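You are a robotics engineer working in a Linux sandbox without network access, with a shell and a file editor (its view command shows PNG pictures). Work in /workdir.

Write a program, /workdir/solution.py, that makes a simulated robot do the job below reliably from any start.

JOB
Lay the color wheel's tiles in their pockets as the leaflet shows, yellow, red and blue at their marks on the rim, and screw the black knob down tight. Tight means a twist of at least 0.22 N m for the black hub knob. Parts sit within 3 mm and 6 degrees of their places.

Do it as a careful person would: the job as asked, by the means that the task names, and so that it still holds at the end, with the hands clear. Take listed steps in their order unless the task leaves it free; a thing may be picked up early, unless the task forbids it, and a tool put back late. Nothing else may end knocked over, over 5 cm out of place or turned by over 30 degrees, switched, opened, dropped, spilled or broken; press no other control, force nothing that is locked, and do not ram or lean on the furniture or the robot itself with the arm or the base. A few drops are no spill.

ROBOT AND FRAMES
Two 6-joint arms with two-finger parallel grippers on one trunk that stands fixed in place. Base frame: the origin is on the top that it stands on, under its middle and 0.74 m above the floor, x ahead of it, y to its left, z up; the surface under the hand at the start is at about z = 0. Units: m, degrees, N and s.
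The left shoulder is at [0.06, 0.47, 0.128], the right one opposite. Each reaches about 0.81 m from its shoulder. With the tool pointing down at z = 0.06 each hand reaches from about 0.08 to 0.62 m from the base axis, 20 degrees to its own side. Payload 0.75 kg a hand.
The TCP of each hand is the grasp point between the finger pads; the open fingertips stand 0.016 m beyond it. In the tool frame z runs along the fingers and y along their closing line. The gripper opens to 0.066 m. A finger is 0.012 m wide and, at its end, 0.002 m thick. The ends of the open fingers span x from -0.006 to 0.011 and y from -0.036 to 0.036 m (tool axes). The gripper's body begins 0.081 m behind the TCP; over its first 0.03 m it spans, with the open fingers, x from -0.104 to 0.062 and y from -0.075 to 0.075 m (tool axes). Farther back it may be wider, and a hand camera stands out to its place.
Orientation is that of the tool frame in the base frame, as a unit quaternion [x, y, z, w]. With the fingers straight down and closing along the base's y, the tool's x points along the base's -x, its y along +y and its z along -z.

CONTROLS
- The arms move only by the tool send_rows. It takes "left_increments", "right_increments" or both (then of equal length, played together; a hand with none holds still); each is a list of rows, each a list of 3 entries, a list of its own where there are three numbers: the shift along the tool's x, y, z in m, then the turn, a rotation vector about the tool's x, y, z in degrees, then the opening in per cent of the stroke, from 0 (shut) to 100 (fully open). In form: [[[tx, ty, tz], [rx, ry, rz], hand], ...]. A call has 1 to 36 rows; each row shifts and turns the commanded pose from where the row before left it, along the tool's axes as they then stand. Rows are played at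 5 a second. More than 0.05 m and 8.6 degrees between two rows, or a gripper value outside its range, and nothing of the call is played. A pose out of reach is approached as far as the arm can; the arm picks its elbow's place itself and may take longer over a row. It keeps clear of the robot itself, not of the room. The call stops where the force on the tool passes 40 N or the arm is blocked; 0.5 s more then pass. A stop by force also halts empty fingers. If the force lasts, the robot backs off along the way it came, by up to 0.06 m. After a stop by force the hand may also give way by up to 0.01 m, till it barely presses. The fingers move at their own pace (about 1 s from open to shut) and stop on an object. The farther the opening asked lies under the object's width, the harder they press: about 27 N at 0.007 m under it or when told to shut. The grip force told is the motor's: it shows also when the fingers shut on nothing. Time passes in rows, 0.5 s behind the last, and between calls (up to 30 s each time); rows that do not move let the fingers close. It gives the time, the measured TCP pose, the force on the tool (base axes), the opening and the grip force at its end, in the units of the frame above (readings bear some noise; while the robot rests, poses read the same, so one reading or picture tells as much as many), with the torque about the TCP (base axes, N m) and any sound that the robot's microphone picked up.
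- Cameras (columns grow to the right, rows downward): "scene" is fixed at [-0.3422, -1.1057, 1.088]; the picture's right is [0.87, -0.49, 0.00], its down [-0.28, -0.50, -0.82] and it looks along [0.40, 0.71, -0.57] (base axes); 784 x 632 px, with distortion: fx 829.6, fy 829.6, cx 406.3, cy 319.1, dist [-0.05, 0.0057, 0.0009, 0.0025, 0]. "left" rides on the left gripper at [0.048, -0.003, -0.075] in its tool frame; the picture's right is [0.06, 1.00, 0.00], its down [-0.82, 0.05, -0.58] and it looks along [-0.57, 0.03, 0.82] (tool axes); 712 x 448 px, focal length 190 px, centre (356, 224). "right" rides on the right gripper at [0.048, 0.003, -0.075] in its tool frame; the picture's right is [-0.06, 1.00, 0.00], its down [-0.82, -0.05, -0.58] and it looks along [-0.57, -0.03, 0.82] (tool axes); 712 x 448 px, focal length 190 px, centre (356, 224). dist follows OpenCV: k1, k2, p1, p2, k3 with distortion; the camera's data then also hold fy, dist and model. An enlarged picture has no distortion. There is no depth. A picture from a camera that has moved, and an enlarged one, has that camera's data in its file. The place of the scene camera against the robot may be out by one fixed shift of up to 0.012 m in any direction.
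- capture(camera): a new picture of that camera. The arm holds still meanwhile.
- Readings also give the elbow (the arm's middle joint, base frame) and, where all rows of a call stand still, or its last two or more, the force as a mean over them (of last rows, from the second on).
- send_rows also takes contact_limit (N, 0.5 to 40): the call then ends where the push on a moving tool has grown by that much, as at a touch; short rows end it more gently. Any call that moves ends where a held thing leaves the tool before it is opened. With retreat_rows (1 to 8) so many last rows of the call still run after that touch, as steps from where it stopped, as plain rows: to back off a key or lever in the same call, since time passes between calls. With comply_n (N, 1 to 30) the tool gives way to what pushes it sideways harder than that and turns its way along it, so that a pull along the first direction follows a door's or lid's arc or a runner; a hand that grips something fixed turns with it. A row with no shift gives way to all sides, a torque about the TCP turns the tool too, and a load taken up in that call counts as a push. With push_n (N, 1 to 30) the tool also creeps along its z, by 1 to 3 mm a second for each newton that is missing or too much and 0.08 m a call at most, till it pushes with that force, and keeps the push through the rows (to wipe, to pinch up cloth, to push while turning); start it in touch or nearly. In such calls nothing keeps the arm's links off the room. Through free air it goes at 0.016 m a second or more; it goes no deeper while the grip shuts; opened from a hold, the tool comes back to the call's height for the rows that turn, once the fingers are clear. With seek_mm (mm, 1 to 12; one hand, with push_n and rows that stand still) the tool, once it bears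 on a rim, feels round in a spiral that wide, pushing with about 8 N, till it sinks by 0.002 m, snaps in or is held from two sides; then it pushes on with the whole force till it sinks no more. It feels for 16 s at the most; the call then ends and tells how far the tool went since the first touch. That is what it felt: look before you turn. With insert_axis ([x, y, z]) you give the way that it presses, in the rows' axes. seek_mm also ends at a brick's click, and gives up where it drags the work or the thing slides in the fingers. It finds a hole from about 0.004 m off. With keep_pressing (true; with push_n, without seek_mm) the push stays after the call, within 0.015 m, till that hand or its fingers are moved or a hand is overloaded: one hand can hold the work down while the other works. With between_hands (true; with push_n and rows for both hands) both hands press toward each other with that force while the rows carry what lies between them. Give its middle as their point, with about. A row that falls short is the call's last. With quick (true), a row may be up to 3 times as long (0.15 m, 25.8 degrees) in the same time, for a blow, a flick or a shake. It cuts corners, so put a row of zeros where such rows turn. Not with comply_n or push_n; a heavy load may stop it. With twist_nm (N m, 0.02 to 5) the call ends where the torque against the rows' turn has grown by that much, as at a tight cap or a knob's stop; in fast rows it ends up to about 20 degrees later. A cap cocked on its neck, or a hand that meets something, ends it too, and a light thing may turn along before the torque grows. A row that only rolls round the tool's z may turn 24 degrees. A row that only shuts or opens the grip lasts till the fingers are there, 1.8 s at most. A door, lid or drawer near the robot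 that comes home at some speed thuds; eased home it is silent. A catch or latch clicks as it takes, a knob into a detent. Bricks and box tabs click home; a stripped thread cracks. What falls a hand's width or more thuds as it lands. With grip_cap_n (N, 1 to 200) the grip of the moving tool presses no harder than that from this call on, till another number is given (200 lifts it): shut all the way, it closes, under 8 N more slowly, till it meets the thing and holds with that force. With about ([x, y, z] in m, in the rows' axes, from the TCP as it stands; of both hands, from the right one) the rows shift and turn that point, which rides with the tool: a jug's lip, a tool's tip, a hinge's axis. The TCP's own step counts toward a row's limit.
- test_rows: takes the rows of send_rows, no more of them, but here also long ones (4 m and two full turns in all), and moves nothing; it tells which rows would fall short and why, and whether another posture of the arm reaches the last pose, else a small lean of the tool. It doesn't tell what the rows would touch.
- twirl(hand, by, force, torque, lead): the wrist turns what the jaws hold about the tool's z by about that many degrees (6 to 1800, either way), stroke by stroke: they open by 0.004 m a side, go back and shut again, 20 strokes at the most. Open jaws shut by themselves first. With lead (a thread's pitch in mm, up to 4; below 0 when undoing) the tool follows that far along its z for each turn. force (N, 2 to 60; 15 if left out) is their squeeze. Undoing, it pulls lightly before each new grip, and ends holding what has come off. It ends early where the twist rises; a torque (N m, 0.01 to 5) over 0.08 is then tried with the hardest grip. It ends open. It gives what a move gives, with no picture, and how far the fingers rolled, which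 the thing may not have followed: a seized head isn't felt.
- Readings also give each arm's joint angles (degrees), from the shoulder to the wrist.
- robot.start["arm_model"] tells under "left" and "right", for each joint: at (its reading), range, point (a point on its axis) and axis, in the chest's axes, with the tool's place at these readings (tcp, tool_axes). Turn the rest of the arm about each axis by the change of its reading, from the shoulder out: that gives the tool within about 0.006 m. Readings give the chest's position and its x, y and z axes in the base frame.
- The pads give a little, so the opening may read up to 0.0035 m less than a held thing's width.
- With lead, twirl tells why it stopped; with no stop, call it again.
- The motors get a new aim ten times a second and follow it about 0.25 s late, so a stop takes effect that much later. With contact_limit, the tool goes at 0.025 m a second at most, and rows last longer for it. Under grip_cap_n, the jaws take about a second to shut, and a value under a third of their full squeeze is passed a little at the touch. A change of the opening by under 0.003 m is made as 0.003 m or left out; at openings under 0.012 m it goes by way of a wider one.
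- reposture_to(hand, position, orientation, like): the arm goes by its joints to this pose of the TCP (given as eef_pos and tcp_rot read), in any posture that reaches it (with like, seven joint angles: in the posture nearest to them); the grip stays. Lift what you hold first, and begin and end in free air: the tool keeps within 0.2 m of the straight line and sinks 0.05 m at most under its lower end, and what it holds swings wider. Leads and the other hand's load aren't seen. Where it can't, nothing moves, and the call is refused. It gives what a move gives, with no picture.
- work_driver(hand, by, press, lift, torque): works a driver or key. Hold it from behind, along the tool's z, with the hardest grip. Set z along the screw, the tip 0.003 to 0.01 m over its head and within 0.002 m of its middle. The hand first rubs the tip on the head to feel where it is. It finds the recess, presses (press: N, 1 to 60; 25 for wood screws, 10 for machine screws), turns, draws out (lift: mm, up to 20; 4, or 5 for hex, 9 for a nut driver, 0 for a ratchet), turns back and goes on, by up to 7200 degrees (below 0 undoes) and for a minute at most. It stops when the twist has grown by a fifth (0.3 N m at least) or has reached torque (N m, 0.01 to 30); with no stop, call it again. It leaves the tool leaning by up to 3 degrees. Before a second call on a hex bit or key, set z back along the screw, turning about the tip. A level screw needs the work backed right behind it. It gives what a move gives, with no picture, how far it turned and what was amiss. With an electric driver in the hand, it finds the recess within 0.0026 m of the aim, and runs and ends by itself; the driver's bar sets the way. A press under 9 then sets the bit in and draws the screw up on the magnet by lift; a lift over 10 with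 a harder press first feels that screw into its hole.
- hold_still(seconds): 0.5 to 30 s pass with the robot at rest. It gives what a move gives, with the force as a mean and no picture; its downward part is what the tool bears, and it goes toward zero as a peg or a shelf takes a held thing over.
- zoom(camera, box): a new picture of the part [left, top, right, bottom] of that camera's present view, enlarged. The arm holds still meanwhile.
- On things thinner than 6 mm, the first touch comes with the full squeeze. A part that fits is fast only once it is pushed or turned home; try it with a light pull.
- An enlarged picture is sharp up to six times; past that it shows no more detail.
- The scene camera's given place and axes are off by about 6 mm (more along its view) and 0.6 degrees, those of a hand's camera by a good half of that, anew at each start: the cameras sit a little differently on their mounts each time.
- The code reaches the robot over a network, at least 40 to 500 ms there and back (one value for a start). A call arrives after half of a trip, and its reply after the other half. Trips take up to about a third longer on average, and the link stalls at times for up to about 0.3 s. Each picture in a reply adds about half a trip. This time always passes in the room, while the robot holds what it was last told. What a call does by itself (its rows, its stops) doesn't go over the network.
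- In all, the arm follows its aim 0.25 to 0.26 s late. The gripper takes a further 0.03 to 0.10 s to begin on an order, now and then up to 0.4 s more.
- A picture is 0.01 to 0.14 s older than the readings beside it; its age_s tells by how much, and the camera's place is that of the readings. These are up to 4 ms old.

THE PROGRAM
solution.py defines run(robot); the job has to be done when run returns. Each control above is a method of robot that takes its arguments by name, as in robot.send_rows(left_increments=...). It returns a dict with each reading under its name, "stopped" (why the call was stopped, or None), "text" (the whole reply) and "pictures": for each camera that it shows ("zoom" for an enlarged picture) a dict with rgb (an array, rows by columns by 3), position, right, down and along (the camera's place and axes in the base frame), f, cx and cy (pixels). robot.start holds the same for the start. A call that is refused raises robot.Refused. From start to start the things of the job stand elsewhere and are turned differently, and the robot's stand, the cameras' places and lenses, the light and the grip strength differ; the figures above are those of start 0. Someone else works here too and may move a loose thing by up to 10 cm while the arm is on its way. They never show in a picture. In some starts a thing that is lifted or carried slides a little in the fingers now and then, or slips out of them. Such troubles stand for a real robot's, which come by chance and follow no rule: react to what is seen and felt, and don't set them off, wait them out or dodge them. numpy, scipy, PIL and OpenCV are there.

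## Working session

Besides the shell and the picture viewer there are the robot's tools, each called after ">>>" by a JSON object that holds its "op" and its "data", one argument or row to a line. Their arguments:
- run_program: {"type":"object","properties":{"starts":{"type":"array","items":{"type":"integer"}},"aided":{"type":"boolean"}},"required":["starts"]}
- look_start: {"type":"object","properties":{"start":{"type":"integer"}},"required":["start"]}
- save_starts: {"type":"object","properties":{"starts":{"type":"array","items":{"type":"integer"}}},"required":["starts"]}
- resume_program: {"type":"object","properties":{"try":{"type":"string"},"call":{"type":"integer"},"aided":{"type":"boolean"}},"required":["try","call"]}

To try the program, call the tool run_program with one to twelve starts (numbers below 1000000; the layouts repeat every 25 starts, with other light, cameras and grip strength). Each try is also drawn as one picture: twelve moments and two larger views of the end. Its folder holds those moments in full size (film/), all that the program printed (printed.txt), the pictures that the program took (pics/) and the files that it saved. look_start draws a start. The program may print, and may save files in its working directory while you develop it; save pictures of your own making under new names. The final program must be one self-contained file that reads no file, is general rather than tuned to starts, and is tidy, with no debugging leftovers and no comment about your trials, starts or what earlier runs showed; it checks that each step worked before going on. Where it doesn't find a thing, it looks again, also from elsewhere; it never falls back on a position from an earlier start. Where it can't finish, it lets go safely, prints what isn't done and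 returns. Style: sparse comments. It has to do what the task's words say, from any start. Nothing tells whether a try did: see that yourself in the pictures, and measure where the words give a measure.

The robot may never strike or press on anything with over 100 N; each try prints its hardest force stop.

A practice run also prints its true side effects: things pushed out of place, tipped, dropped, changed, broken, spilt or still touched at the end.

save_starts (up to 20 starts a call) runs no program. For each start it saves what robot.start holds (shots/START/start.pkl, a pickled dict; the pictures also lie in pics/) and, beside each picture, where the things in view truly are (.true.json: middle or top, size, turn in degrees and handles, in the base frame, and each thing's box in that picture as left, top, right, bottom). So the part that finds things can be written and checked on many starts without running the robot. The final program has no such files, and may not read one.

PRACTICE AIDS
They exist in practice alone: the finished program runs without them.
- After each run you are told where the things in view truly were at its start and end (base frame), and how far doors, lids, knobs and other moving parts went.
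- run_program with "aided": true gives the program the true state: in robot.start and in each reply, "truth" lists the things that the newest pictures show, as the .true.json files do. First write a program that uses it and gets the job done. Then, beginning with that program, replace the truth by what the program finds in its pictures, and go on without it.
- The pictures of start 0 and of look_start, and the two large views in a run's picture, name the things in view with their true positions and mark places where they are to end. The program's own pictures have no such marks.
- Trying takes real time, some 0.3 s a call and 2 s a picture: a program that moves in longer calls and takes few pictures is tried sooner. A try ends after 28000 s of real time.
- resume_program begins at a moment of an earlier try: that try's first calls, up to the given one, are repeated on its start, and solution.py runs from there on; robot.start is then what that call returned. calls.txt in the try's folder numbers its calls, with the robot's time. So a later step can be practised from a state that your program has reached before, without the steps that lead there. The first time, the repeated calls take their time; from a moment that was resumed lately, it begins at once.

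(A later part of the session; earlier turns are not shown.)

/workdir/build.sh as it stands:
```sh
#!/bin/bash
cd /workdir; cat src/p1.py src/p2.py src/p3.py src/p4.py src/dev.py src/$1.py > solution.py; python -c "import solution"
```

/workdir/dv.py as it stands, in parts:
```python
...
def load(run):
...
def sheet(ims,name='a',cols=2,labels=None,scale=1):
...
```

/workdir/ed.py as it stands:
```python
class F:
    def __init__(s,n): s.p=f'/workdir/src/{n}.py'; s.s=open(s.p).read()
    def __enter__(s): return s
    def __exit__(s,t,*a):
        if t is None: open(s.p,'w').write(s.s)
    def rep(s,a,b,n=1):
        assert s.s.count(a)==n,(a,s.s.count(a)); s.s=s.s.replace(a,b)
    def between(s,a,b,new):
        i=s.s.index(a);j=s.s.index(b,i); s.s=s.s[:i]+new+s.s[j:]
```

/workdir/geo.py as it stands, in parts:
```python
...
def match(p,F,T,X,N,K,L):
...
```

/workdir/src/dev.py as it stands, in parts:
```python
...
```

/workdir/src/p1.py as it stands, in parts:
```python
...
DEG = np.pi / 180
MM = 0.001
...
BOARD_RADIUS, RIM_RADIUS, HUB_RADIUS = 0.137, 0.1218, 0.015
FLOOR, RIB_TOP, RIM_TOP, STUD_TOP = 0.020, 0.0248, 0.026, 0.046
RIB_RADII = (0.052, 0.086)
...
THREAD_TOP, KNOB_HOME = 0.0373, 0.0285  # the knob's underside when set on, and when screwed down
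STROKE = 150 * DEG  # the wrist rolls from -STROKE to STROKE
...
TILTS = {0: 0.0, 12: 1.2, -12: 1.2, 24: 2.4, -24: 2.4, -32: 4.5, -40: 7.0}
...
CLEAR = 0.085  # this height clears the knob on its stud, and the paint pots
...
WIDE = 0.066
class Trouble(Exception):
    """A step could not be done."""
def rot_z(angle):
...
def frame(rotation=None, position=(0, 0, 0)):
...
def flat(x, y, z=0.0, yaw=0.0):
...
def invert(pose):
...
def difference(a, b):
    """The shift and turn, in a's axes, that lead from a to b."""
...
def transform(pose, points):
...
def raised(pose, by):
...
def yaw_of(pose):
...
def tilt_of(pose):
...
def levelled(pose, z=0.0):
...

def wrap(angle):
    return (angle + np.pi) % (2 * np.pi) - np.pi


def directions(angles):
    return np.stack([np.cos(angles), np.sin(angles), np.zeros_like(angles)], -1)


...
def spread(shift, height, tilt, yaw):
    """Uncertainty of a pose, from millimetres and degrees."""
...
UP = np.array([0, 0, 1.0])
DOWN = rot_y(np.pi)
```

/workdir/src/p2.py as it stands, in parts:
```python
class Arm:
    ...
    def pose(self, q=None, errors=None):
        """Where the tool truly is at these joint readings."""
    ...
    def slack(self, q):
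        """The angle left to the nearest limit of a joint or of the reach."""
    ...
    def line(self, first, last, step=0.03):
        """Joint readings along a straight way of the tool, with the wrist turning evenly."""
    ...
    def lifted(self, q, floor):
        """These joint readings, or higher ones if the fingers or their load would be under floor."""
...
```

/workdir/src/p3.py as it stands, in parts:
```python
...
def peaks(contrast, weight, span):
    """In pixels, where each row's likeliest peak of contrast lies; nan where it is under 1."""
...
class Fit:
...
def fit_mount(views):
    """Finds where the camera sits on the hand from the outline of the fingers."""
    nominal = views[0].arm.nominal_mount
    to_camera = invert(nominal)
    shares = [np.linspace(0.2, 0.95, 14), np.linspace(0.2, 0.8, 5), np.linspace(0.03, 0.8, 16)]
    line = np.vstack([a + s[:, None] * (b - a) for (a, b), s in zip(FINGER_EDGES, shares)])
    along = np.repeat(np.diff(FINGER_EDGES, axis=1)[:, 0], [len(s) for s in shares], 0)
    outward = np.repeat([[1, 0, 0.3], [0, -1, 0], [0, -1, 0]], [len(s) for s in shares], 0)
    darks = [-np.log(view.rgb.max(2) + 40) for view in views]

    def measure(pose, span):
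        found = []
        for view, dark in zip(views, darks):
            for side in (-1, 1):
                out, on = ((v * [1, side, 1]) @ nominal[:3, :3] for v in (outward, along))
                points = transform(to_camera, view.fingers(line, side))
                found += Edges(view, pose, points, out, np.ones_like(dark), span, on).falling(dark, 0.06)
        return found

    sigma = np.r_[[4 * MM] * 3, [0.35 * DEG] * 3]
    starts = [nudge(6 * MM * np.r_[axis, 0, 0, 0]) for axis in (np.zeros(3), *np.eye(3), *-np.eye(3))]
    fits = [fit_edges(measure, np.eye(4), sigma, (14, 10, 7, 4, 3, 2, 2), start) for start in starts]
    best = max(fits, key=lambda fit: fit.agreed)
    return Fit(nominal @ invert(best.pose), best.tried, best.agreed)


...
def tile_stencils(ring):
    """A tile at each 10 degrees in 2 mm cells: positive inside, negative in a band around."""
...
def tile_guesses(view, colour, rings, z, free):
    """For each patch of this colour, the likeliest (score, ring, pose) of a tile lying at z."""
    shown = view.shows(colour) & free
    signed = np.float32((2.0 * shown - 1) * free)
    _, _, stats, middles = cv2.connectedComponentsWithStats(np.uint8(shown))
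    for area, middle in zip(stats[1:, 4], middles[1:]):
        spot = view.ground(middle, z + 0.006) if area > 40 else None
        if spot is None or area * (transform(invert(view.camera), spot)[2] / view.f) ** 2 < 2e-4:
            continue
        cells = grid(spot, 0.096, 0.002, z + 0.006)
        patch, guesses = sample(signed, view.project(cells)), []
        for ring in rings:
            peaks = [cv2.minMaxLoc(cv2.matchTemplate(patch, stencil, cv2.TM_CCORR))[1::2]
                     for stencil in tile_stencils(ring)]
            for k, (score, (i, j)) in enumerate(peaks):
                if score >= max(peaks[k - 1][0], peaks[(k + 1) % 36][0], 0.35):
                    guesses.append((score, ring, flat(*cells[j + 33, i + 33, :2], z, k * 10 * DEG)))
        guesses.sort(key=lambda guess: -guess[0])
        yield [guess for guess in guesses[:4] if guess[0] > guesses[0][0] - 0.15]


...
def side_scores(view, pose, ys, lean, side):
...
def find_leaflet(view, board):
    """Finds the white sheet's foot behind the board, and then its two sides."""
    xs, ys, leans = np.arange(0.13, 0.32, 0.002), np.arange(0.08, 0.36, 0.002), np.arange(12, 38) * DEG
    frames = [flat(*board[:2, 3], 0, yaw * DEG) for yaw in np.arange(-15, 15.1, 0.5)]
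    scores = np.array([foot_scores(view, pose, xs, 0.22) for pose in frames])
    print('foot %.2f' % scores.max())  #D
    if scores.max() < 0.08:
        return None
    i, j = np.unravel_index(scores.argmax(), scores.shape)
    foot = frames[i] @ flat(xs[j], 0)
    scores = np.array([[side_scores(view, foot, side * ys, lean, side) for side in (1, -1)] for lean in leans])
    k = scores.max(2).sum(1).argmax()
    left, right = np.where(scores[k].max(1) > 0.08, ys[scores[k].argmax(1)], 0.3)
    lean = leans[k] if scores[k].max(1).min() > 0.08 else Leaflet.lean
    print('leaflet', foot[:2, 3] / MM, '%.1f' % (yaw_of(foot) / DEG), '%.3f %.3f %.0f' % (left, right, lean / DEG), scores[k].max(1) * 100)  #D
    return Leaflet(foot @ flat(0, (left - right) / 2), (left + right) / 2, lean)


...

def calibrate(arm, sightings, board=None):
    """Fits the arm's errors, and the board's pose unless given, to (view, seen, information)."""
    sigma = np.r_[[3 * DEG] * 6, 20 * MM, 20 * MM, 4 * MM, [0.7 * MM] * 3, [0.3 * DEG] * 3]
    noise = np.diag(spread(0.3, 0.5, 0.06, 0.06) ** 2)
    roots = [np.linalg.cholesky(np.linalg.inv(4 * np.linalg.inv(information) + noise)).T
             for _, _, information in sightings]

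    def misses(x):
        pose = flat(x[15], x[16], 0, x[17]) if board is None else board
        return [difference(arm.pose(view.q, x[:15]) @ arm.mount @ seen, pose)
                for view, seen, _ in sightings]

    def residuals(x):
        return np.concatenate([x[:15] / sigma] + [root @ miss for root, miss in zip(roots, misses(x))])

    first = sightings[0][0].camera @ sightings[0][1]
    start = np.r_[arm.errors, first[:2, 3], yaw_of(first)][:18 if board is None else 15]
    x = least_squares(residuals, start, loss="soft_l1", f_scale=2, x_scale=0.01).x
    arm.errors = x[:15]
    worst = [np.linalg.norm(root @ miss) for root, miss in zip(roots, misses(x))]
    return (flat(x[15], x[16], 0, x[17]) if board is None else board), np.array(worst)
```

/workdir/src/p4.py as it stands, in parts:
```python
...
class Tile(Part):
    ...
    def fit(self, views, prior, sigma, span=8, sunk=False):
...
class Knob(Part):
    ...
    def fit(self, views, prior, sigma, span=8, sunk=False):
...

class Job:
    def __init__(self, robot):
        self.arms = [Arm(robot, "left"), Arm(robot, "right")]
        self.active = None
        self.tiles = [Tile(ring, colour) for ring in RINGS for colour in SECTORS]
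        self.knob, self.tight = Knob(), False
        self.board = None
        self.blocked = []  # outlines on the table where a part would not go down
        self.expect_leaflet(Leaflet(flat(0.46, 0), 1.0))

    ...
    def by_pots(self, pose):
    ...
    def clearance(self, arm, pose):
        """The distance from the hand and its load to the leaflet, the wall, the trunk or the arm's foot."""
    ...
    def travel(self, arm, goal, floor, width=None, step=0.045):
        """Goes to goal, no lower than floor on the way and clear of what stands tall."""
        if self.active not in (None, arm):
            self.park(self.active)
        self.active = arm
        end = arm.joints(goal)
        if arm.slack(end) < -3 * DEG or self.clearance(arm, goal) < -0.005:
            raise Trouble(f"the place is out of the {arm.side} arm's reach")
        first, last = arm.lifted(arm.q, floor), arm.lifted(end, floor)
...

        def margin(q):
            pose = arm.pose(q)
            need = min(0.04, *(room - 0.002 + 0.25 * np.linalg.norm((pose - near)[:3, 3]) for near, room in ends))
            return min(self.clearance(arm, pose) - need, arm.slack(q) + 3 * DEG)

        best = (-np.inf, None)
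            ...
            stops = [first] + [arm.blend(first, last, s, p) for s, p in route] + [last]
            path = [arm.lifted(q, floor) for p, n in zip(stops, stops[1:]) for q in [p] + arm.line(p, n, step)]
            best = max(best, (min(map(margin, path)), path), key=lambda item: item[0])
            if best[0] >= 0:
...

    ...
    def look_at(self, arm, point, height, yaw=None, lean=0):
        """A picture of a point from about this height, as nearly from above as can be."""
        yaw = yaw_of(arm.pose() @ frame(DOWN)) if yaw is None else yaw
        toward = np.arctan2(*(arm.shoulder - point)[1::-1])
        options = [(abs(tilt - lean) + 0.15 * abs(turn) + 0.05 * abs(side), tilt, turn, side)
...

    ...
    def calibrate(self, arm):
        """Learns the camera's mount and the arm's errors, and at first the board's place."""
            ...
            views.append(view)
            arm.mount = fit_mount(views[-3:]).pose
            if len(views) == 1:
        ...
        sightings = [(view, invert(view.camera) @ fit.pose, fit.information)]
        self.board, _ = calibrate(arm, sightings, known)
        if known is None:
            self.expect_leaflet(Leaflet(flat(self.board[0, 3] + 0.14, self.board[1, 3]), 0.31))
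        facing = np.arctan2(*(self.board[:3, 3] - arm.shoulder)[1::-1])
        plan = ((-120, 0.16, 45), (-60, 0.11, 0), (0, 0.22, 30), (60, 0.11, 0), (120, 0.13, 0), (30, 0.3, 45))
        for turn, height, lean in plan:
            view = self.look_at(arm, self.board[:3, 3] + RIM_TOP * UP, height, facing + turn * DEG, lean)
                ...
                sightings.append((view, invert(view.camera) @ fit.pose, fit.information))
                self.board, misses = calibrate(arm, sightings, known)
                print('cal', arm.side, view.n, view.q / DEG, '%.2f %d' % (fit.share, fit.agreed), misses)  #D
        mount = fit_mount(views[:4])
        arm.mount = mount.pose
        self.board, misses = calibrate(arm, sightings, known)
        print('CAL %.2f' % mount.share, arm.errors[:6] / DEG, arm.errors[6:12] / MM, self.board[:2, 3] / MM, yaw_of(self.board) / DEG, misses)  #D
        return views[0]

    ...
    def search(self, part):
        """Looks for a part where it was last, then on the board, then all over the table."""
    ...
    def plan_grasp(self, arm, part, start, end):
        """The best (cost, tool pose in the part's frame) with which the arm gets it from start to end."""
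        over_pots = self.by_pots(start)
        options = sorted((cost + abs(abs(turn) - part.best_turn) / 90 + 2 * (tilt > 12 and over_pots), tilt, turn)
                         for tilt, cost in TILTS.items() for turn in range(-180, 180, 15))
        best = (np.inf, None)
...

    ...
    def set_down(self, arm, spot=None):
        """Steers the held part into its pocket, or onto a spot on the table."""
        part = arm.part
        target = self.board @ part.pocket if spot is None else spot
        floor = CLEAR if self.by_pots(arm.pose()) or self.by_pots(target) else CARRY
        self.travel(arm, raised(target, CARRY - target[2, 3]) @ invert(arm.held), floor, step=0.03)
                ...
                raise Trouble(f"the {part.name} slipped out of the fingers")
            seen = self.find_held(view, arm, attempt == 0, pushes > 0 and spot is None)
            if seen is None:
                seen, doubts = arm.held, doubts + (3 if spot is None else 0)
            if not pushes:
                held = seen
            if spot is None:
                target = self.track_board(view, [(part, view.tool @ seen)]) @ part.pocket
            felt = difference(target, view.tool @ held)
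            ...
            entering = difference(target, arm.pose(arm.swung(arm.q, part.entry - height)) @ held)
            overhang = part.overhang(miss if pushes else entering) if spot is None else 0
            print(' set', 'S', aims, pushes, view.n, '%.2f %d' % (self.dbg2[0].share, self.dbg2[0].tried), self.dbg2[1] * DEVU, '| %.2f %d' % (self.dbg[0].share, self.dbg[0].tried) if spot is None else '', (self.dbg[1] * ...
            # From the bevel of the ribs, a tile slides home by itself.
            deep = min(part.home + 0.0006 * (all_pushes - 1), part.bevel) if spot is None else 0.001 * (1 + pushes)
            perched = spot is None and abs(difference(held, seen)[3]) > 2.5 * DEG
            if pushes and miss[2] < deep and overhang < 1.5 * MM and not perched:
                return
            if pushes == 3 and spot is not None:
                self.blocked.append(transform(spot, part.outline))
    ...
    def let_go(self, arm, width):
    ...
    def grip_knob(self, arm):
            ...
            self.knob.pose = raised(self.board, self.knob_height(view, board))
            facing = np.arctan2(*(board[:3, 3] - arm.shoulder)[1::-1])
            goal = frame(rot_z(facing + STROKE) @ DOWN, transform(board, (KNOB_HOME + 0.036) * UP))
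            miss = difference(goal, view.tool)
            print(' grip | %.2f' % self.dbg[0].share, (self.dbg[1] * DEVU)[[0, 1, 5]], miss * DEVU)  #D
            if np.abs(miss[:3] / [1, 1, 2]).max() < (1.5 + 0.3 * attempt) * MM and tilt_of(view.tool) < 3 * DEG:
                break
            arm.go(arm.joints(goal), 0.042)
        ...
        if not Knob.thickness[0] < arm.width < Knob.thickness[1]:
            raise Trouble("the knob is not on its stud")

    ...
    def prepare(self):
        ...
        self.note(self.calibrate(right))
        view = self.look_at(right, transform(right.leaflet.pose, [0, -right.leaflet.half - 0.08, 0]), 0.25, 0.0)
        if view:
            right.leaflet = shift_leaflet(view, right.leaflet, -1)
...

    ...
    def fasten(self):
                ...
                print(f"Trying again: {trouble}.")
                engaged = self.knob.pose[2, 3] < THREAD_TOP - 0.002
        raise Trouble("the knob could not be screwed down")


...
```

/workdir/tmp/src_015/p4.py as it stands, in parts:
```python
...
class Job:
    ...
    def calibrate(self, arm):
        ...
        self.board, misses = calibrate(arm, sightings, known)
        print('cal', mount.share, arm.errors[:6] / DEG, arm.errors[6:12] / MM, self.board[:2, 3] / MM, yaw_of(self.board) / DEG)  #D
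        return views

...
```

```bash
cd /workdir && cat > e1.py <<'E'
from ed import *
with F('p3') as f:
    f.rep('''            peaks = [cv2.minMaxLoc(cv2.matchTemplate(patch, stencil, cv2.TM_CCORR))[1::2]
                     for stencil in tile_stencils(ring)]
            for k, (score, (i, j)) in enumerate(peaks):
                if score >= max(peaks[k - 1][0], peaks[(k + 1) % 36][0], 0.35):''',
'''            matches = [cv2.minMaxLoc(cv2.matchTemplate(patch, stencil, cv2.TM_CCORR))[1::2]
                       for stencil in tile_stencils(ring)]
            for k, (score, (i, j)) in enumerate(matches):
                if score >= max(matches[k - 1][0], matches[(k + 1) % 36][0], 0.35):''')
    f.rep('''    scores = np.array([[side_scores(view, foot, side * ys, lean, side) for side in (1, -1)] for lean in leans])
''','''    scores = np.array([[side_scores(view, foot, side * ys, lean, side) for side in (1, -1)]
                       for lean in leans])
''')
    f.between('def calibrate(arm, sightings','XXXX' if 0 else '''    return (flat(x[15], x[16], 0, x[17]) if board is None else board), np.array(worst)''','''def fit_arm(arm, sightings, board=None):
    """Fits the arm's errors to (view, seen, information) of the board, and gives the board's pose."""
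    sigma = np.r_[[3 * DEG] * 6, 20 * MM, 20 * MM, 4 * MM, [0.7 * MM] * 3, [0.3 * DEG] * 3]
    noise = np.diag(spread(0.3, 0.5, 0.06, 0.06) ** 2)
    roots = [np.linalg.cholesky(np.linalg.inv(4 * np.linalg.inv(information) + noise)).T
             for _, _, information in sightings]

    def board_pose(x):
        return flat(x[15], x[16], 0, x[17]) if board is None else board

    def residuals(x):
        misses = [difference(arm.pose(view.q, x[:15]) @ arm.mount @ seen, board_pose(x))
                  for view, seen, _ in sightings]
        return np.concatenate([x[:15] / sigma] + [root @ miss for root, miss in zip(roots, misses)])

    first = sightings[0][0].camera @ sightings[0][1]
    start = np.r_[arm.errors, first[:2, 3], yaw_of(first)][:18 if board is None else 15]
    x = least_squares(residuals, start, loss="soft_l1", f_scale=2, x_scale=0.01).x
    arm.errors = x[:15]
''')
    f.rep('''    return (flat(x[15], x[16], 0, x[17]) if board is None else board), np.array(worst)''','''    return board_pose(x)''')
with F('p4') as f:
    f.rep('self.board, _ = calibrate(arm, sightings, known)','self.board = fit_arm(arm, sightings, known)')
    f.rep('self.board, misses = calibrate(arm, sightings, known)','self.board = fit_arm(arm, sightings, known)',2)
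    f.rep("(fit.share, fit.agreed), misses)  #D","(fit.share, fit.agreed))  #D")
    f.rep('''        mount = fit_mount(views[:4])
        arm.mount = mount.pose
''','''        arm.mount = fit_mount(views[:4])
''')
    f.rep("print('CAL %.2f' % mount.share, ","print('CAL', ")
    f.rep("yaw_of(self.board) / DEG, misses)  #D","yaw_of(self.board) / DEG)  #D")
    f.rep('arm.mount = fit_mount(views[-3:]).pose','arm.mount = fit_mount(views[-3:])')
    f.rep('''            need = min(0.04, *(room - 0.002 + 0.25 * np.linalg.norm((pose - near)[:3, 3]) for near, room in ends))
            return min(self.clearance(arm, pose) - need, arm.slack(q) + 3 * DEG)''',
'''            need = min(room - 0.002 + 0.25 * np.linalg.norm((pose - near)[:3, 3]) for near, room in ends)
            return min(self.clearance(arm, pose) - min(need, 0.04), arm.slack(q) + 3 * DEG)''')
    f.rep('''            path = [arm.lifted(q, floor) for p, n in zip(stops, stops[1:]) for q in [p] + arm.line(p, n, step)]
''','''            path = [arm.lifted(q, floor) for a, b in zip(stops, stops[1:])
                    for q in [a] + arm.line(a, b, step)]
''')
    f.rep('''        options = sorted((cost + abs(abs(turn) - part.best_turn) / 90 + 2 * (tilt > 12 and over_pots), tilt, turn)
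                         for tilt, cost in TILTS.items() for turn in range(-180, 180, 15))''',
'''        tilts = {tilt: cost + 2 * (tilt > 12 and self.by_pots(start)) for tilt, cost in TILTS.items()}
        options = sorted((cost + abs(abs(turn) - part.best_turn) / 90, tilt, turn)
                         for tilt, cost in tilts.items() for turn in range(-180, 180, 15))''')
    f.rep('''        over_pots = self.by_pots(start)
''','')
    f.rep('''            deep = min(part.home + 0.0006 * (all_pushes - 1), part.bevel) if spot is None else 0.001 * (1 + pushes)
            perched = spot is None and abs(difference(held, seen)[3]) > 2.5 * DEG
            if pushes and miss[2] < deep and overhang < 1.5 * MM and not perched:
                return
''','''            deep = min(part.home + 0.0006 * (all_pushes - 1), part.bevel) if pocket else (1 + pushes) * MM
            perched = pocket and abs(difference(held, seen)[3]) > 2.5 * DEG
            if pushes and miss[2] < deep and overhang < 1.5 * MM and not perched:
                return
''')
    f.rep('''        part = arm.part
        target = self.board @ part.pocket if spot is None else spot
''','''        part, pocket = arm.part, spot is None
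        target = self.board @ part.pocket if pocket else spot
''')
    f.rep('pushes > 0 and spot is None)','pushes > 0 and pocket)')
    f.rep('doubts + (3 if spot is None else 0)','doubts + (3 if pocket else 0)')
    f.rep('''            if spot is None:
                target = self.track_board''','''            if pocket:
                target = self.track_board''')
    f.rep('miss if pushes else entering) if spot is None else 0','miss if pushes else entering) if pocket else 0')
    f.rep('if pushes == 3 and spot is not None:','if pushes == 3 and not pocket:')
    f.rep('''            facing = np.arctan2(*(board[:3, 3] - arm.shoulder)[1::-1])
            goal = frame(rot_z(facing + STROKE) @ DOWN, transform(board, (KNOB_HOME + 0.036) * UP))
''','''            goal = wound_back(arm, transform(board, (KNOB_HOME + 0.036) * UP))
''')
    f.rep('''            if np.abs(miss[:3] / [1, 1, 2]).max() < (1.5 + 0.3 * attempt) * MM and tilt_of(view.tool) < 3 * DEG:
''','''            centred = np.abs(miss[:3] / [1, 1, 2]).max() < (1.5 + 0.3 * attempt) * MM
            if centred and tilt_of(view.tool) < 3 * DEG:
''')
    f.rep('''        facing = np.arctan2(*(self.board[:3, 3] - arm.shoulder)[1::-1])
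        self.travel(arm, frame(rot_z(facing + STROKE) @ DOWN, self.board[:3, 3] + (CLEAR + 0.018) * UP), CLEAR, WIDE)
''','''        self.travel(arm, wound_back(arm, self.board[:3, 3] + (CLEAR + 0.018) * UP), CLEAR, WIDE)
''')
    f.rep('''        facing = np.arctan2(*(self.board[:3, 3] - arm.shoulder)[1::-1])
        plan =''','''        facing = bearing(self.board[:3, 3] - arm.shoulder)
        plan =''')
    f.rep('toward = np.arctan2(*(arm.shoulder - point)[1::-1])','toward = bearing(arm.shoulder - point)')
    f.rep('''class Job:
''','''def wound_back(arm, point):
    """The upright tool at this point, with the wrist rolled back for a whole stroke."""
    return frame(rot_z(bearing(point - arm.shoulder) + STROKE) @ DOWN, point)


class Job:
''')
    f.rep('''        view = self.look_at(right, transform(right.leaflet.pose, [0, -right.leaflet.half - 0.08, 0]), 0.25, 0.0)
''','''        corner = transform(right.leaflet.pose, [0, -right.leaflet.half - 0.08, 0])
        view = self.look_at(right, corner, 0.25, 0.0)
''')
with F('p3') as f:
    f.rep('''    best = max(fits, key=lambda fit: fit.agreed)
    return Fit(nominal @ invert(best.pose), best.tried, best.agreed)''','''    return nominal @ invert(max(fits, key=lambda fit: fit.agreed).pose)''')
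with F('p1') as f:
    f.between('def wrap(angle):','def directions','''def bearing(vector):
    return np.arctan2(vector[1], vector[0])


''')
E
grep -c "wrap(" src/p?.py; python e1.py && ./build.sh x0 && cat > final.sh <<'E'
#!/bin/bash
cd /workdir; cat src/p1.py src/p2.py src/p3.py src/p4.py | grep -v '#D$' > solution.py; python -c "import solution"
E
chmod +x final.sh; ./final.sh; awk 'length>108 {print FNR": "length}' solution.py; wc solution.py; python - <<'E'
import ast,re,collections,builtins,symtable
s=open('/workdir/solution.py').read();t=ast.parse(s)
words=collections.Counter(re.findall(r'[A-Za-z_]\w*',re.sub(r'#.*|""".*?"""','',s)))
print('once',[w for w,c in words.items() if c==1 and re.search(r'(def |class |^|self\.|, )%s\b *[=(:,]'%w,s,re.M)])
for fn in ast.walk(t):
    if isinstance(fn,ast.FunctionDef):
        st={n.id for n in ast.walk(fn) if isinstance(n,ast.Name) and isinstance(n.ctx,ast.Store)}|{a.arg for a in fn.args.args}
        ld={n.id for n in ast.walk(fn) if isinstance(n,ast.Name) and isinstance(n.ctx,ast.Load)}
        if st-ld-{'_','self'}: print(fn.name,st-ld)
import sys;sys.path.insert(0,'/workdir');import solution
def walk(tb):
    for y in tb.get_symbols():
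        if y.is_global() and y.is_referenced() and not hasattr(solution,y.get_name()) and not hasattr(builtins,y.get_name()): print('undefined',tb.get_name(),y.get_name())
    for c in tb.get_children(): walk(c)
walk(symtable.symtable(s,'s','exec'))
E
```

```text
src/p1.py:1
src/p2.py:0
src/p3.py:0
src/p4.py:0
310: 110
625: 109
862: 109
881: 109
1102: 110
1120: 109
1295: 109
1315: 110
1437: 109
1519: 109
 1589  9274 75233 solution.py
once ['STUD_TOP', 'sigmaY', 'loss', 'f_scale', 'x_scale', 'tuple', 'twist_nm', 'run']
fit {'sunk', 'self'}
undefined top x
undefined top y
```

```bash
cd /workdir && cat > e1.py <<'E'
from ed import *
with F('p1') as f:
    f.rep('FLOOR, RIB_TOP, RIM_TOP, STUD_TOP = 0.020, 0.0248, 0.026, 0.046','FLOOR, RIB_TOP, RIM_TOP = 0.020, 0.0248, 0.026')
with F('p4') as f:
    f.rep('''            raise Trouble("the knob is not on its stud")''','''            self.knob.pose = None
            raise Trouble("the knob is not on its stud")''')
    f.rep('engaged = self.knob.pose[2, 3] < THREAD_TOP - 0.002','engaged = self.knob.pose is not None and self.knob.pose[2, 3] < THREAD_TOP - 0.002')
E
python e1.py; cat src/x5.py
```

```text
_play = Arm.play
DROPS = {}
def play(self, rows, **options):
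    if self.part is not None and self.part.name in DROPS and len(rows) > 7:
        k = max(2, int(DROPS.pop(self.part.name) * len(rows)))
        still = lambda o: [[[0, 0, 0], [0, 0, 0], o]]
        o = 100 * (self.width + 0.006) / WIDE
        _play(self, rows[:k] + still(o) * 4 + still(0) * 2)
        print('!! TEST DROP', self.part.name, (self.pose() @ self.held)[:3, 3] / MM)
        self.heading, self.fresh, self.command = np.zeros(6), np.zeros(6, bool), self.q.copy()
        return 'test drop'
    return _play(self, rows, **options)
Arm.play = play
_run = run
def run(robot):
    r = np.random.default_rng(int(abs(robot.start['left_eef_pos'][0]) * 1e4))
    names = [f'{ring} {c} tile' for ring in RINGS for c in SECTORS]
    for k in r.choice(18, 6, replace=False): DROPS[names[k]] = r.uniform(.3, 1)
    DROPS['knob'] = r.uniform(.2, 1)
    print(DROPS)
    _run(robot)
```

```bash
cd /workdir && sed -e 's/r.choice(18, 6,/r.choice(18, 3,/' -e "/DROPS\['knob'\]/d" src/x5.py > src/x7.py && cat >> src/x7.py <<'E'
_set_down = Job.set_down
ONCE = [1]
def set_down(self, arm, spot=None):
    if arm.part is self.knob and spot is None and ONCE:
        ONCE.pop(); print('!! TEST knob stays on the table')
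        _set_down(self, arm, levelled(self.knob.pose)); self.let_go(arm, 0.042)
        self.knob.pose = raised(self.board, 0.035)
    else:
        _set_down(self, arm, spot)
Job.set_down = set_down
E
./build.sh x7
```

```text
(no output)
```

>>> {"op": "run_program", "data": {
  "starts": [229,230,231,239]
}}

```text
start 229: the program ran to its end; ended at 1306 s after 626 calls; force stops 0; side effects: none; picture: runs/029_start229/film.png
truly, at the start (base frame, m): round wheel board middle [0.373, 0.257, 0.023], turned -91.0 degrees; light yellow tile middle [0.16, 0.571, 0.012], turned 23.0 degrees; light orange tile middle [0.234, 0.07, 0.012], turned -87.0 degrees; light red tile middle [0.174, -0.116, 0.012], turned 53.0 degrees; light purple tile middle [0.228, 0.429, 0.012], turned -178.0 degrees; light blue tile middle [0.153, 0.099, 0.012], turned -164.0 degrees; light green tile middle [0.24, 0.517, 0.012], turned -116.0 degrees; bright yellow tile middle [0.406, 0.467, 0.012], turned -89.0 degrees; bright orange tile middle [0.492, 0.047, 0.012], turned -91.0 degrees; bright red tile middle [0.334, 0.47, 0.012], turned -83.0 degrees; bright purple tile middle [0.357, 0.057, 0.012], turned -103.0 degrees; bright blue tile middle [0.496, 0.452, 0.012], turned -88.0 degrees; bright green tile middle [0.42, 0.042, 0.012], turned -89.0 degrees; dark yellow tile middle [0.447, -0.078, 0.012], turned -87.0 degrees; dark orange tile middle [0.324, 0.586, 0.012], turned -92.0 degrees; dark red tile middle [0.647, 0.528, 0.012], turned 176.0 degrees
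truly, at the end (base frame, m): round wheel board middle [0.373, 0.257, 0.023], turned -91.0 degrees; light yellow tile middle [0.405, 0.256, 0.032], turned -92.0 degrees; light orange tile middle [0.389, 0.228, 0.032], turned -151.0 degrees; light red tile middle [0.356, 0.229, 0.032], turned 149.0 degrees; light purple tile middle [0.341, 0.258, 0.032], turned 89.0 degrees; light blue tile middle [0.357, 0.285, 0.032], turned 29.0 degrees; light green tile middle [0.39, 0.285, 0.032], turned -31.0 degrees; bright yellow tile middle [0.439, 0.256, 0.032], turned -91.0 degrees; bright orange tile middle [0.472, 0.11, 0.014], turned -151.0 degrees; bright red tile middle [0.339, 0.2, 0.032], turned 149.0 degrees; bright purple tile middle [0.308, 0.258, 0.032], turned 89.0 degrees; bright blue tile middle [0.341, 0.314, 0.032], turned 29.0 degrees; bright green tile middle [0.407, 0.313, 0.032], turned -31.0 degrees; dark yellow tile middle [0.472, 0.255, 0.032], turned -91.0 degrees; dark orange tile middle [0.421, 0.171, 0.032], turned -151.0 degrees; dark red tile middle [0.323, 0.172, 0.032], turned 149.0 degrees
every tile is laid.
Not done: the bright orange tile is not laid; the knob is not screwed down.



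................................................................................................................................................................................................................................................................................................................................................................................................................................................................................................................................................................................................................................................................................................................................................................................................................................................................................................................................................................................................................................................................................................................................................................................................................................................................................................................................................................................................................................................................................................................................................................................................................................................................................................................................................................................................................................................................................................................................................................................................................................................................................................................................................................................................................................................................................................................................................................................................................................................................................................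

start 230: the program ran to its end; ended at 1958 s after 966 calls; force stops 0; side effects: none; picture: runs/029_start230/film.png
truly, at the start (base frame, m): round wheel board middle [0.367, 0.138, 0.023], turned -90.0 degrees; light yellow tile middle [0.228, 0.537, 0.012], turned 117.0 degrees; light orange tile middle [0.141, -0.037, 0.012], turned -62.0 degrees; light red tile middle [0.131, -0.17, 0.012], turned -94.0 degrees; light purple tile middle [0.167, 0.305, 0.012], turned 162.0 degrees; light blue tile middle [0.221, -0.098, 0.012], turned 117.0 degrees; light green tile middle [0.237, 0.365, 0.012], turned -119.0 degrees; bright yellow tile middle [0.423, 0.341, 0.012], turned -52.0 degrees; bright orange tile middle [0.488, -0.056, 0.012], turned -89.0 degrees; bright red tile middle [0.341, 0.343, 0.012], turned -97.0 degrees; bright purple tile middle [0.342, -0.062, 0.012], turned -90.0 degrees; bright blue tile middle [0.504, 0.336, 0.012], turned -92.0 degrees; bright green tile middle [0.406, -0.061, 0.012], turned -96.0 degrees; dark yellow tile middle [0.449, -0.184, 0.012], turned -96.0 degrees; dark orange tile middle [0.359, 0.468, 0.012], turned -91.0 degrees; dark red tile middle [0.613, 0.468, 0.012], turned -137.0 degrees
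truly, at the end (base frame, m): round wheel board middle [0.367, 0.138, 0.023], turned -90.0 degrees; light yellow tile middle [0.399, 0.137, 0.032], turned -90.0 degrees; light orange tile middle [0.383, 0.11, 0.032], turned -150.0 degrees; light red tile middle [0.351, 0.11, 0.032], turned 150.0 degrees; light purple tile middle [0.335, 0.138, 0.032], turned 90.0 degrees; light blue tile middle [0.351, 0.165, 0.032], turned 30.0 degrees; light green tile middle [0.384, 0.165, 0.032], turned -30.0 degrees; bright yellow tile middle [0.423, 0.343, 0.012], turned -52.0 degrees; bright orange tile middle [0.4, 0.08, 0.032], turned -150.0 degrees; bright red tile middle [0.335, 0.081, 0.032], turned 150.0 degrees; bright purple tile middle [0.301, 0.138, 0.032], turned 90.0 degrees; bright blue tile middle [0.335, 0.194, 0.032], turned 30.0 degrees; bright green tile middle [0.4, 0.195, 0.032], turned -30.0 degrees; dark yellow tile middle [0.466, 0.137, 0.032], turned -90.0 degrees; dark orange tile middle [0.417, 0.052, 0.032], turned -150.0 degrees; dark red tile middle [0.317, 0.052, 0.032], turned 150.0 degrees
 dark green tile is not laid; the bright yellow tile is not laid; the knob is not screwed down.



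................................................................................................................................................................................................................................................................................................................................................................................................................................................................................................................................................................................................................................................................................................................................................................................................................................................................................................................................................................................................................................................................................................................................................................................................................................................................................................................................................................................................................................................................................................................................................................................................................................................................................................................................................................................................................................................................................................................................................................................................................................................................................................................................................................................................................................................................................................................................................................................................................................................................................................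

start 231: the program ran to its end; ended at 1106 s after 627 calls; force stops 0; side effects: none; picture: runs/029_start231/film.png
truly, at the start (base frame, m): round wheel board middle [0.403, 0.143, 0.023], turned -91.0 degrees; light yellow tile middle [0.25, 0.515, 0.012], turned -59.0 degrees; light orange tile middle [0.227, 0.088, 0.012], turned -97.0 degrees; light red tile middle [0.19, -0.228, 0.012], turned -96.0 degrees; light purple tile middle [0.133, 0.228, 0.012], turned -40.0 degrees; light blue tile middle [0.255, -0.046, 0.012], turned -89.0 degrees; light green tile middle [0.256, 0.331, 0.012], turned -100.0 degrees; bright yellow tile middle [0.42, 0.343, 0.012], turned -95.0 degrees; bright orange tile middle [0.491, -0.063, 0.012], turned -93.0 degrees; bright red tile middle [0.338, 0.361, 0.012], turned -95.0 degrees; bright purple tile middle [0.337, -0.059, 0.012], turned -85.0 degrees; bright blue tile middle [0.483, 0.355, 0.012], turned -97.0 degrees; bright green tile middle [0.397, -0.058, 0.012], turned -95.0 degrees; dark yellow tile middle [0.447, -0.2, 0.012], turned -86.0 degrees; dark orange tile middle [0.361, 0.486, 0.012], turned -86.0 degrees; dark red tile middle [0.592, 0.414, 0.012], turned 65.0 degrees
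truly, at the end (base frame, m): round wheel board middle [0.4, 0.146, 0.023], turned -91.0 degrees; light yellow tile middle [0.431, 0.145, 0.032], turned -92.0 degrees; light orange tile middle [0.415, 0.118, 0.032], turned -152.0 degrees; light red tile middle [0.383, 0.119, 0.032], turned 149.0 degrees; light purple tile middle [0.367, 0.148, 0.032], turned 88.0 degrees; light blue tile middle [0.384, 0.175, 0.032], turned 29.0 degrees; light green tile middle [0.416, 0.173, 0.032], turned -32.0 degrees; bright yellow tile middle [0.465, 0.145, 0.032], turned -91.0 degrees; bright orange tile middle [0.431, 0.089, 0.032], turned -152.0 degrees; bright red tile middle [0.365, 0.091, 0.032], turned 148.0 degrees; bright purple tile middle [0.334, 0.149, 0.032], turned 89.0 degrees; bright blue tile middle [0.368, 0.204, 0.032], turned 28.0 degrees; bright green tile middle [0.434, 0.202, 0.032], turned -31.0 degrees; dark yellow tile middle [0.498, 0.144, 0.032], turned -91.0 degrees; dark orange tile middle [0.447, 0.06, 0.032], turned -151.0 degrees; dark red tile middle [0.348, 0.062, 0.032], turned 148.0 degrees
0.0283
 tighten 0.48 -68.7 -66.7 0.0283
 knob 230 0.76 55 [-0.2 -0.2 29.3 -0.8 -0.0 -0.0]
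Done.



.......................................................................................................................................................................................................................................................................................................................................................................................................................................................................................................................................................................................................................................................................................................................................................................................................................................................................................................................................................................................................................................................................................................................................................................................................................................................................................................................................................................................................................................................................................................................................................................................................................................................................................................................................................................................................................................................................................................................................................................................................................................................................................................................................................................................................................................................................................................................................................................................................................................................................................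.........

start 239: the program ran to its end; ended at 1186 s after 610 calls; force stops 0; side effects: none; picture: runs/029_start239/film.png
truly, at the start (base frame, m): round wheel board middle [0.371, 0.338, 0.023], turned -90.0 degrees; light yellow tile middle [0.158, 0.617, 0.012], turned -140.0 degrees; light orange tile middle [0.148, 0.195, 0.012], turned -90.0 degrees; light red tile middle [0.182, -0.01, 0.012], turned -130.0 degrees; light purple tile middle [0.193, 0.419, 0.012], turned -100.0 degrees; light blue tile middle [0.225, 0.121, 0.012], turned -95.0 degrees; light green tile middle [0.24, 0.544, 0.012], turned -117.0 degrees; bright yellow tile middle [0.419, 0.542, 0.012], turned 76.0 degrees; bright orange tile middle [0.503, 0.126, 0.012], turned 72.0 degrees; bright red tile middle [0.331, 0.553, 0.012], turned -94.0 degrees; bright purple tile middle [0.327, 0.114, 0.012], turned 103.0 degrees; bright blue tile middle [0.489, 0.539, 0.012], turned -86.0 degrees; bright green tile middle [0.42, 0.137, 0.012], turned -95.0 degrees; dark yellow tile middle [0.466, -0.02, 0.012], turned -79.0 degrees; dark orange tile middle [0.331, 0.72, 0.012], turned 102.0 degrees; dark red tile middle [0.587, 0.612, 0.012], turned -120.0 degrees
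truly, at the end (base frame, m): round wheel board middle [0.362, 0.34, 0.023], turned -93.0 degrees; light yellow tile middle [0.394, 0.338, 0.032], turned -93.0 degrees; light orange tile middle [0.377, 0.311, 0.032], turned -153.0 degrees; light red tile middle [0.344, 0.313, 0.032], turned 147.0 degrees; light purple tile middle [0.329, 0.342, 0.032], turned 87.0 degrees; light blue tile middle [0.347, 0.369, 0.032], turned 28.0 degrees; light green tile middle [0.379, 0.368, 0.032], turned -32.0 degrees; bright yellow tile middle [0.427, 0.337, 0.032], turned -93.0 degrees; bright orange tile middle [0.393, 0.282, 0.032], turned -153.0 degrees; bright red tile middle [0.327, 0.284, 0.032], turned 147.0 degrees; bright purple tile middle [0.296, 0.343, 0.032], turned 87.0 degrees; bright blue tile middle [0.332, 0.398, 0.032], turned 27.0 degrees; bright green tile middle [0.397, 0.396, 0.032], turned -33.0 degrees; dark yellow tile middle [0.461, 0.335, 0.032], turned -93.0 degrees; dark orange tile middle [0.407, 0.253, 0.032], turned -153.0 degrees; dark red tile middle [0.309, 0.257, 0.032], turned 147.0 degrees
6 0.027
 tighten 0.50 -38.9 -37.1 0.027
 knob 232 0.82 55 [ 0.3  0.1 27.5 -0.2  0.6 -0.0]
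Done.



.......................................................................................................................................................................................................................................................................................................................................................................................................................................................................................................................................................................................................................................................................................................................................................................................................................................................................................................................................................................................................................................................................................................................................................................................................................................................................................................................................................................................................................................................................................................................................................................................................................................................................................................................................................................................................................................................................................................................................................................................................................................................................................................................................................................................................................................................................................................................................................................................................................................................................................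.........
```

```bash
cd /workdir && ./final.sh; python st.py 029_ | cut -c1-170; grep -A14 "TEST knob" runs/029_start229/printed.txt | cut -c1-140
```

```text
== 029_start229
   113 !! TEST DROP bright blue tile [384.8 357.3  58.1]
   114 Trying again: the left arm did not get there (test drop).
   117  fallen 0.99 142 [381.3 360.9  30.2] 1.201710801250477
   174 !! TEST DROP bright orange tile [450.3 122.3  58.4]
   175 Trying again: the left arm did not get there (test drop).
   189 tight route -19.9 [25, 95]
   194 Going on without it: the bright orange tile was not found.
   228 !! TEST DROP light green tile [285.9 454.5  58.4]
   229 Trying again: the left arm did not get there (test drop).
   286 tight route -20.1 [25, 95]
   291 Going on without it: the bright orange tile was not found.
   321 tight route -19.1 [26, 95]
   326 Going on without it: the bright orange tile was not found.
   345 Stopped: not every tile is laid.
   346 Not done: the bright orange tile is not laid; the knob is not screwed down.
== 029_start230
   70 !! TEST DROP dark green tile [420.9 264.4  59.3]
   71 Trying again: the left arm did not get there (test drop).
   74  fallen 0.95 140 [447.2 313.7  14.0] 13.125839275340033
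   80 Trying again: the dark green tile was missed.
   83  fallen 0.97 184 [446.8 313.7  13.2] 12.22620756687854
   89 Trying again: the dark green tile was missed.
   93  fallen 0.97 184 [446.7 313.7  13.2] 14.00186567496676
   98 Trying again: the dark green tile was missed.
   102  fallen 0.97 184 [446.6 313.7  13.4] 14.50764222468073
   107 Trying again: the dark green tile was missed.
   110  fallen 0.96 184 [446.5 313.7  13.4] 12.576687337816024
   115 Trying again: the dark green tile was missed.
   118  fallen 0.95 184 [446.6 313.7  12.9] 13.542608505314972
   123 Trying again: the dark green tile was missed.
   126  fallen 0.96 184 [446.3 313.6  14.2] 15.587576739696605
   132 Trying again: the dark green tile was missed.
   133 Going on without it: the dark green tile could not be put in its place.
   164 !! TEST DROP bright blue tile [366.8 239.5  57.1]
   165 Trying again: the left arm did not get there (test drop).
   168  fallen 0.99 141 [373.4 236.2  26.7] 10.383361964403132
   182 !! TEST DROP bright red tile [336.2 107.8  58.0]
   183 Trying again: the left arm did not get there (test drop).
   187  fallen 1.00 146 [338.5 110.8  25.2] 1.1836388923690238
   199 Trying again: the bright yellow tile is not where it was.
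   210 tight route -20.5 [25, 95]
   215 Going on without it: the bright yellow tile was not found.
   345 Trying again: the dark green tile was missed.
   348  fallen 0.98 183 [446.2 321.0  12.6] 20.561530696451083
   353 Trying again: the dark green tile was missed.
   357  fallen 0.98 184 [445.7 321.1  13.9] 23.06877047890657
   362 Trying again: the dark green tile was missed.
   365  fallen 0.97 183 [445.8 321.0  14.3] 23.26157088520735
   371 Trying again: the dark green tile was missed.
   374  fallen 0.98 182 [445.8 321.2  13.3] 21.931760891632038
   379 Trying again: the dark green tile was missed.
   382  fallen 0.98 184 [445.6 321.1  13.5] 22.58664804279613
   387 Trying again: the dark green tile was missed.
   390  fallen 0.97 181 [445.6 320.8  14.3] 23.716387334750152
   395 Trying again: the dark green tile was missed.
   398  fallen 0.98 182 [445.8 321.0  14.0] 22.356769792464103
   403 Trying again: the dark green tile was missed.
   404 Going on without it: the dark green tile could not be put in its place.
   413 tight route -18.5 [27, 95]
   417 Going on without it: the bright yellow tile was not found.
   437 Trying again: the dark green tile is not where it was.
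   440  fallen 0.97 184 [443.0 323.3  14.2] 22.431554242242058
   445 Trying again: the dark green tile was missed.
   448  fallen 0.99 184 [442.9 323.2  14.1] 21.693847546321642
   453 Trying again: the dark green tile was missed.
   456  fallen 0.97 183 [443.2 323.3  13.5] 20.55550717637835
   461 Trying again: the dark green tile was missed.
   464  fallen 0.98 184 [443.1 323.4  13.1] 19.837105193221202
   469 Trying again: the dark green tile was missed.
   472  fallen 0.97 181 [442.8 323.1  14.5] 23.06348425438976
   477 Trying again: the dark green tile was missed.
   480  fallen 0.99 182 [442.9 323.2  13.6] 21.324207270864598
   486 Trying again: the dark green tile was missed.
   489  fallen 0.98 184 [442.9 323.1  13.8] 21.74286253109151
   494 Trying again: the dark green tile was missed.
   495 Going on without it: the dark green tile could not be put in its place.
   508 tight route -19.7 [26, 95]
   513 Going on without it: the bright yellow tile was not found.
   531 Stopped: not every tile is laid.
   532 Not done: the dark green tile is not laid; the bright yellow tile is not laid; the knob is not screwed down.
== 029_start231
   69 !! TEST DROP dark green tile [456.9 235.4  56.7]
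   70 Trying again: the left arm did not get there (test drop).
   73  fallen 0.99 184 [457.4 241.8  26.7] 12.425957742237395
   177 !! TEST DROP bright orange tile [297.8 -50.8  58.6]
   178 Trying again: the right arm did not get there (test drop).
   242 !! TEST DROP light purple tile [295.9 175.7  57.2]
   243 Trying again: the left arm did not get there (test drop).
   247  fallen 1.00 110 [292.8 182.2  29.5] 2.9889334162897425
   288 !! TEST knob stays on the table
   297 Trying again: the knob is not on its stud.
== 029_start239
   2 tight route -30.8 [166, 95]
   58 !! TEST DROP dark green tile [418.2 582.3  56.3]
   59 Trying again: the left arm did not get there (test drop).
   63  fallen 0.96 182 [435.5 599.2   3.8] 6.277209493045601
   196 !! TEST DROP light yellow tile [350.0 438.1  57.8]
   197 Trying again: the left arm did not get there (test drop).
   201  fallen 0.98 107 [345.6 445.3  30.7] 2.3808342176830286
   219 !! TEST DROP light green tile [384.2 369.2  57.8]
   220 Trying again: the left arm did not get there (test drop).
   223  fallen 0.93 104 [386.1 367.1  29.9] 8.042825544887705
   285 !! TEST knob stays on the table
   293 Trying again: the knob is not on its stud.
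S 69 looks 4.8 max 15; descents 1.20; first ok 0.88; pushes 1.42
seat 69 share [0.66 0.76 0.83 0.99] overhang [0.5  0.62 1.16 2.  ]
inspect 145 share [0.   0.   0.95 1.  ] overhang [0.4 0.8 1.  1.6]
down overhang [0.5 0.8 1.4] h [-0.3   0.    0.6   1.32  2.1 ] share [0.73 0.87 0.98]
```

```bash
cd /workdir && sed -n '70,90p' runs/029_start230/printed.txt | cut -c1-150; sed -n '174,180p' runs/029_start229/printed.txt | cut -c1-150; cat > t24.py <<'E'
from dv import *
import re
d,job,view=load('029_start230');L=open('runs/029_start230/printed.txt').read().split('\n')
ns=[int(l.split()[1]) for l in L[70:82] if re.match(r' (search|pick)',l)];ns=[ns[0],ns[1],ns[2],ns[-3],ns[-3]+1]
ims=[view(n).rgb[60:340,176:536] for n in ns]
d,job,view=load('029_start229');L=open('runs/029_start229/printed.txt').read().split('\n')
ms=[int(l.split()[1]) for l in L[174:182] if re.match(r' (search|pick)',l)][:3]
ims+=[view(n).rgb[60:340,176:536] for n in ms]
sheet(ims,cols=4,labels=ns+ms,scale=1.3)
E
python t24.py
```

```text
!! TEST DROP dark green tile [420.9 264.4  59.3]
Trying again: the left arm did not get there (test drop).
 search 56
 search 57
 fallen 0.95 140 [447.2 313.7  14.0] 13.125839275340033
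dark green tile left 0.5 turn -45 tilt 0 [447.2 313.7  14.0] None t 286.0
 pick 58 0.97 76 [ 0.1 -1.1 -0.5 -0.1  1.6 -0.2] [ 4.1  1.0 -2.6 -1.6 -0.9 -0.1]
 pick 59 1.00 51 [ 0.2 -0.4  0.4 -0.1 -1.3 -0.1] [ 0.6  2.4  0.1  0.9  1.0 -0.1]
 pick 60 0.98 52 [ 0.0  0.1 -0.0  0.1 -0.6  0.1] [-0.6  1.8 -0.4  0.5  0.3  0.0]
 width 0.0 26.0 [-1.4 -1.1 -0.4 -0.2 -0.3  0.2]
Trying again: the dark green tile was missed.
 search 62
 search 63
 fallen 0.97 184 [446.8 313.7  13.2] 12.22620756687854
dark green tile left 0.5 turn 45 tilt 0 [446.8 313.7  13.2] None t 314.4
 pick 64 0.95 92 [ 0.7 -1.0  0.3  0.6  0.0 -0.3] [-0.2  1.1 -0.0  0.4  0.6  0.1]
 pick 65 0.98 54 [ 0.1 -0.2  0.3  0.1  1.0  0.1] [ 1.6  2.3  0.2  0.8 -1.0 -0.0]
 pick 66 0.96 53 [ 0.1 -0.0  0.1 -0.1 -1.1  0.0] [ 1.6  0.3  1.1 -0.7  0.9 -0.1]
 width 0.0 25.6 [-0.4 -0.3 -1.3 -0.2 -0.3  0.0]
Trying again: the dark green tile was missed.
 search 68
!! TEST DROP bright orange tile [450.3 122.3  58.4]
Trying again: the left arm did not get there (test drop).
 search 138
knob? 138 [160.7 178.7  -1.7] 1.00 64
knob? 138 [ 276.9 -270.6   -0.6] 0.63 78
 search 139
 search 140
```

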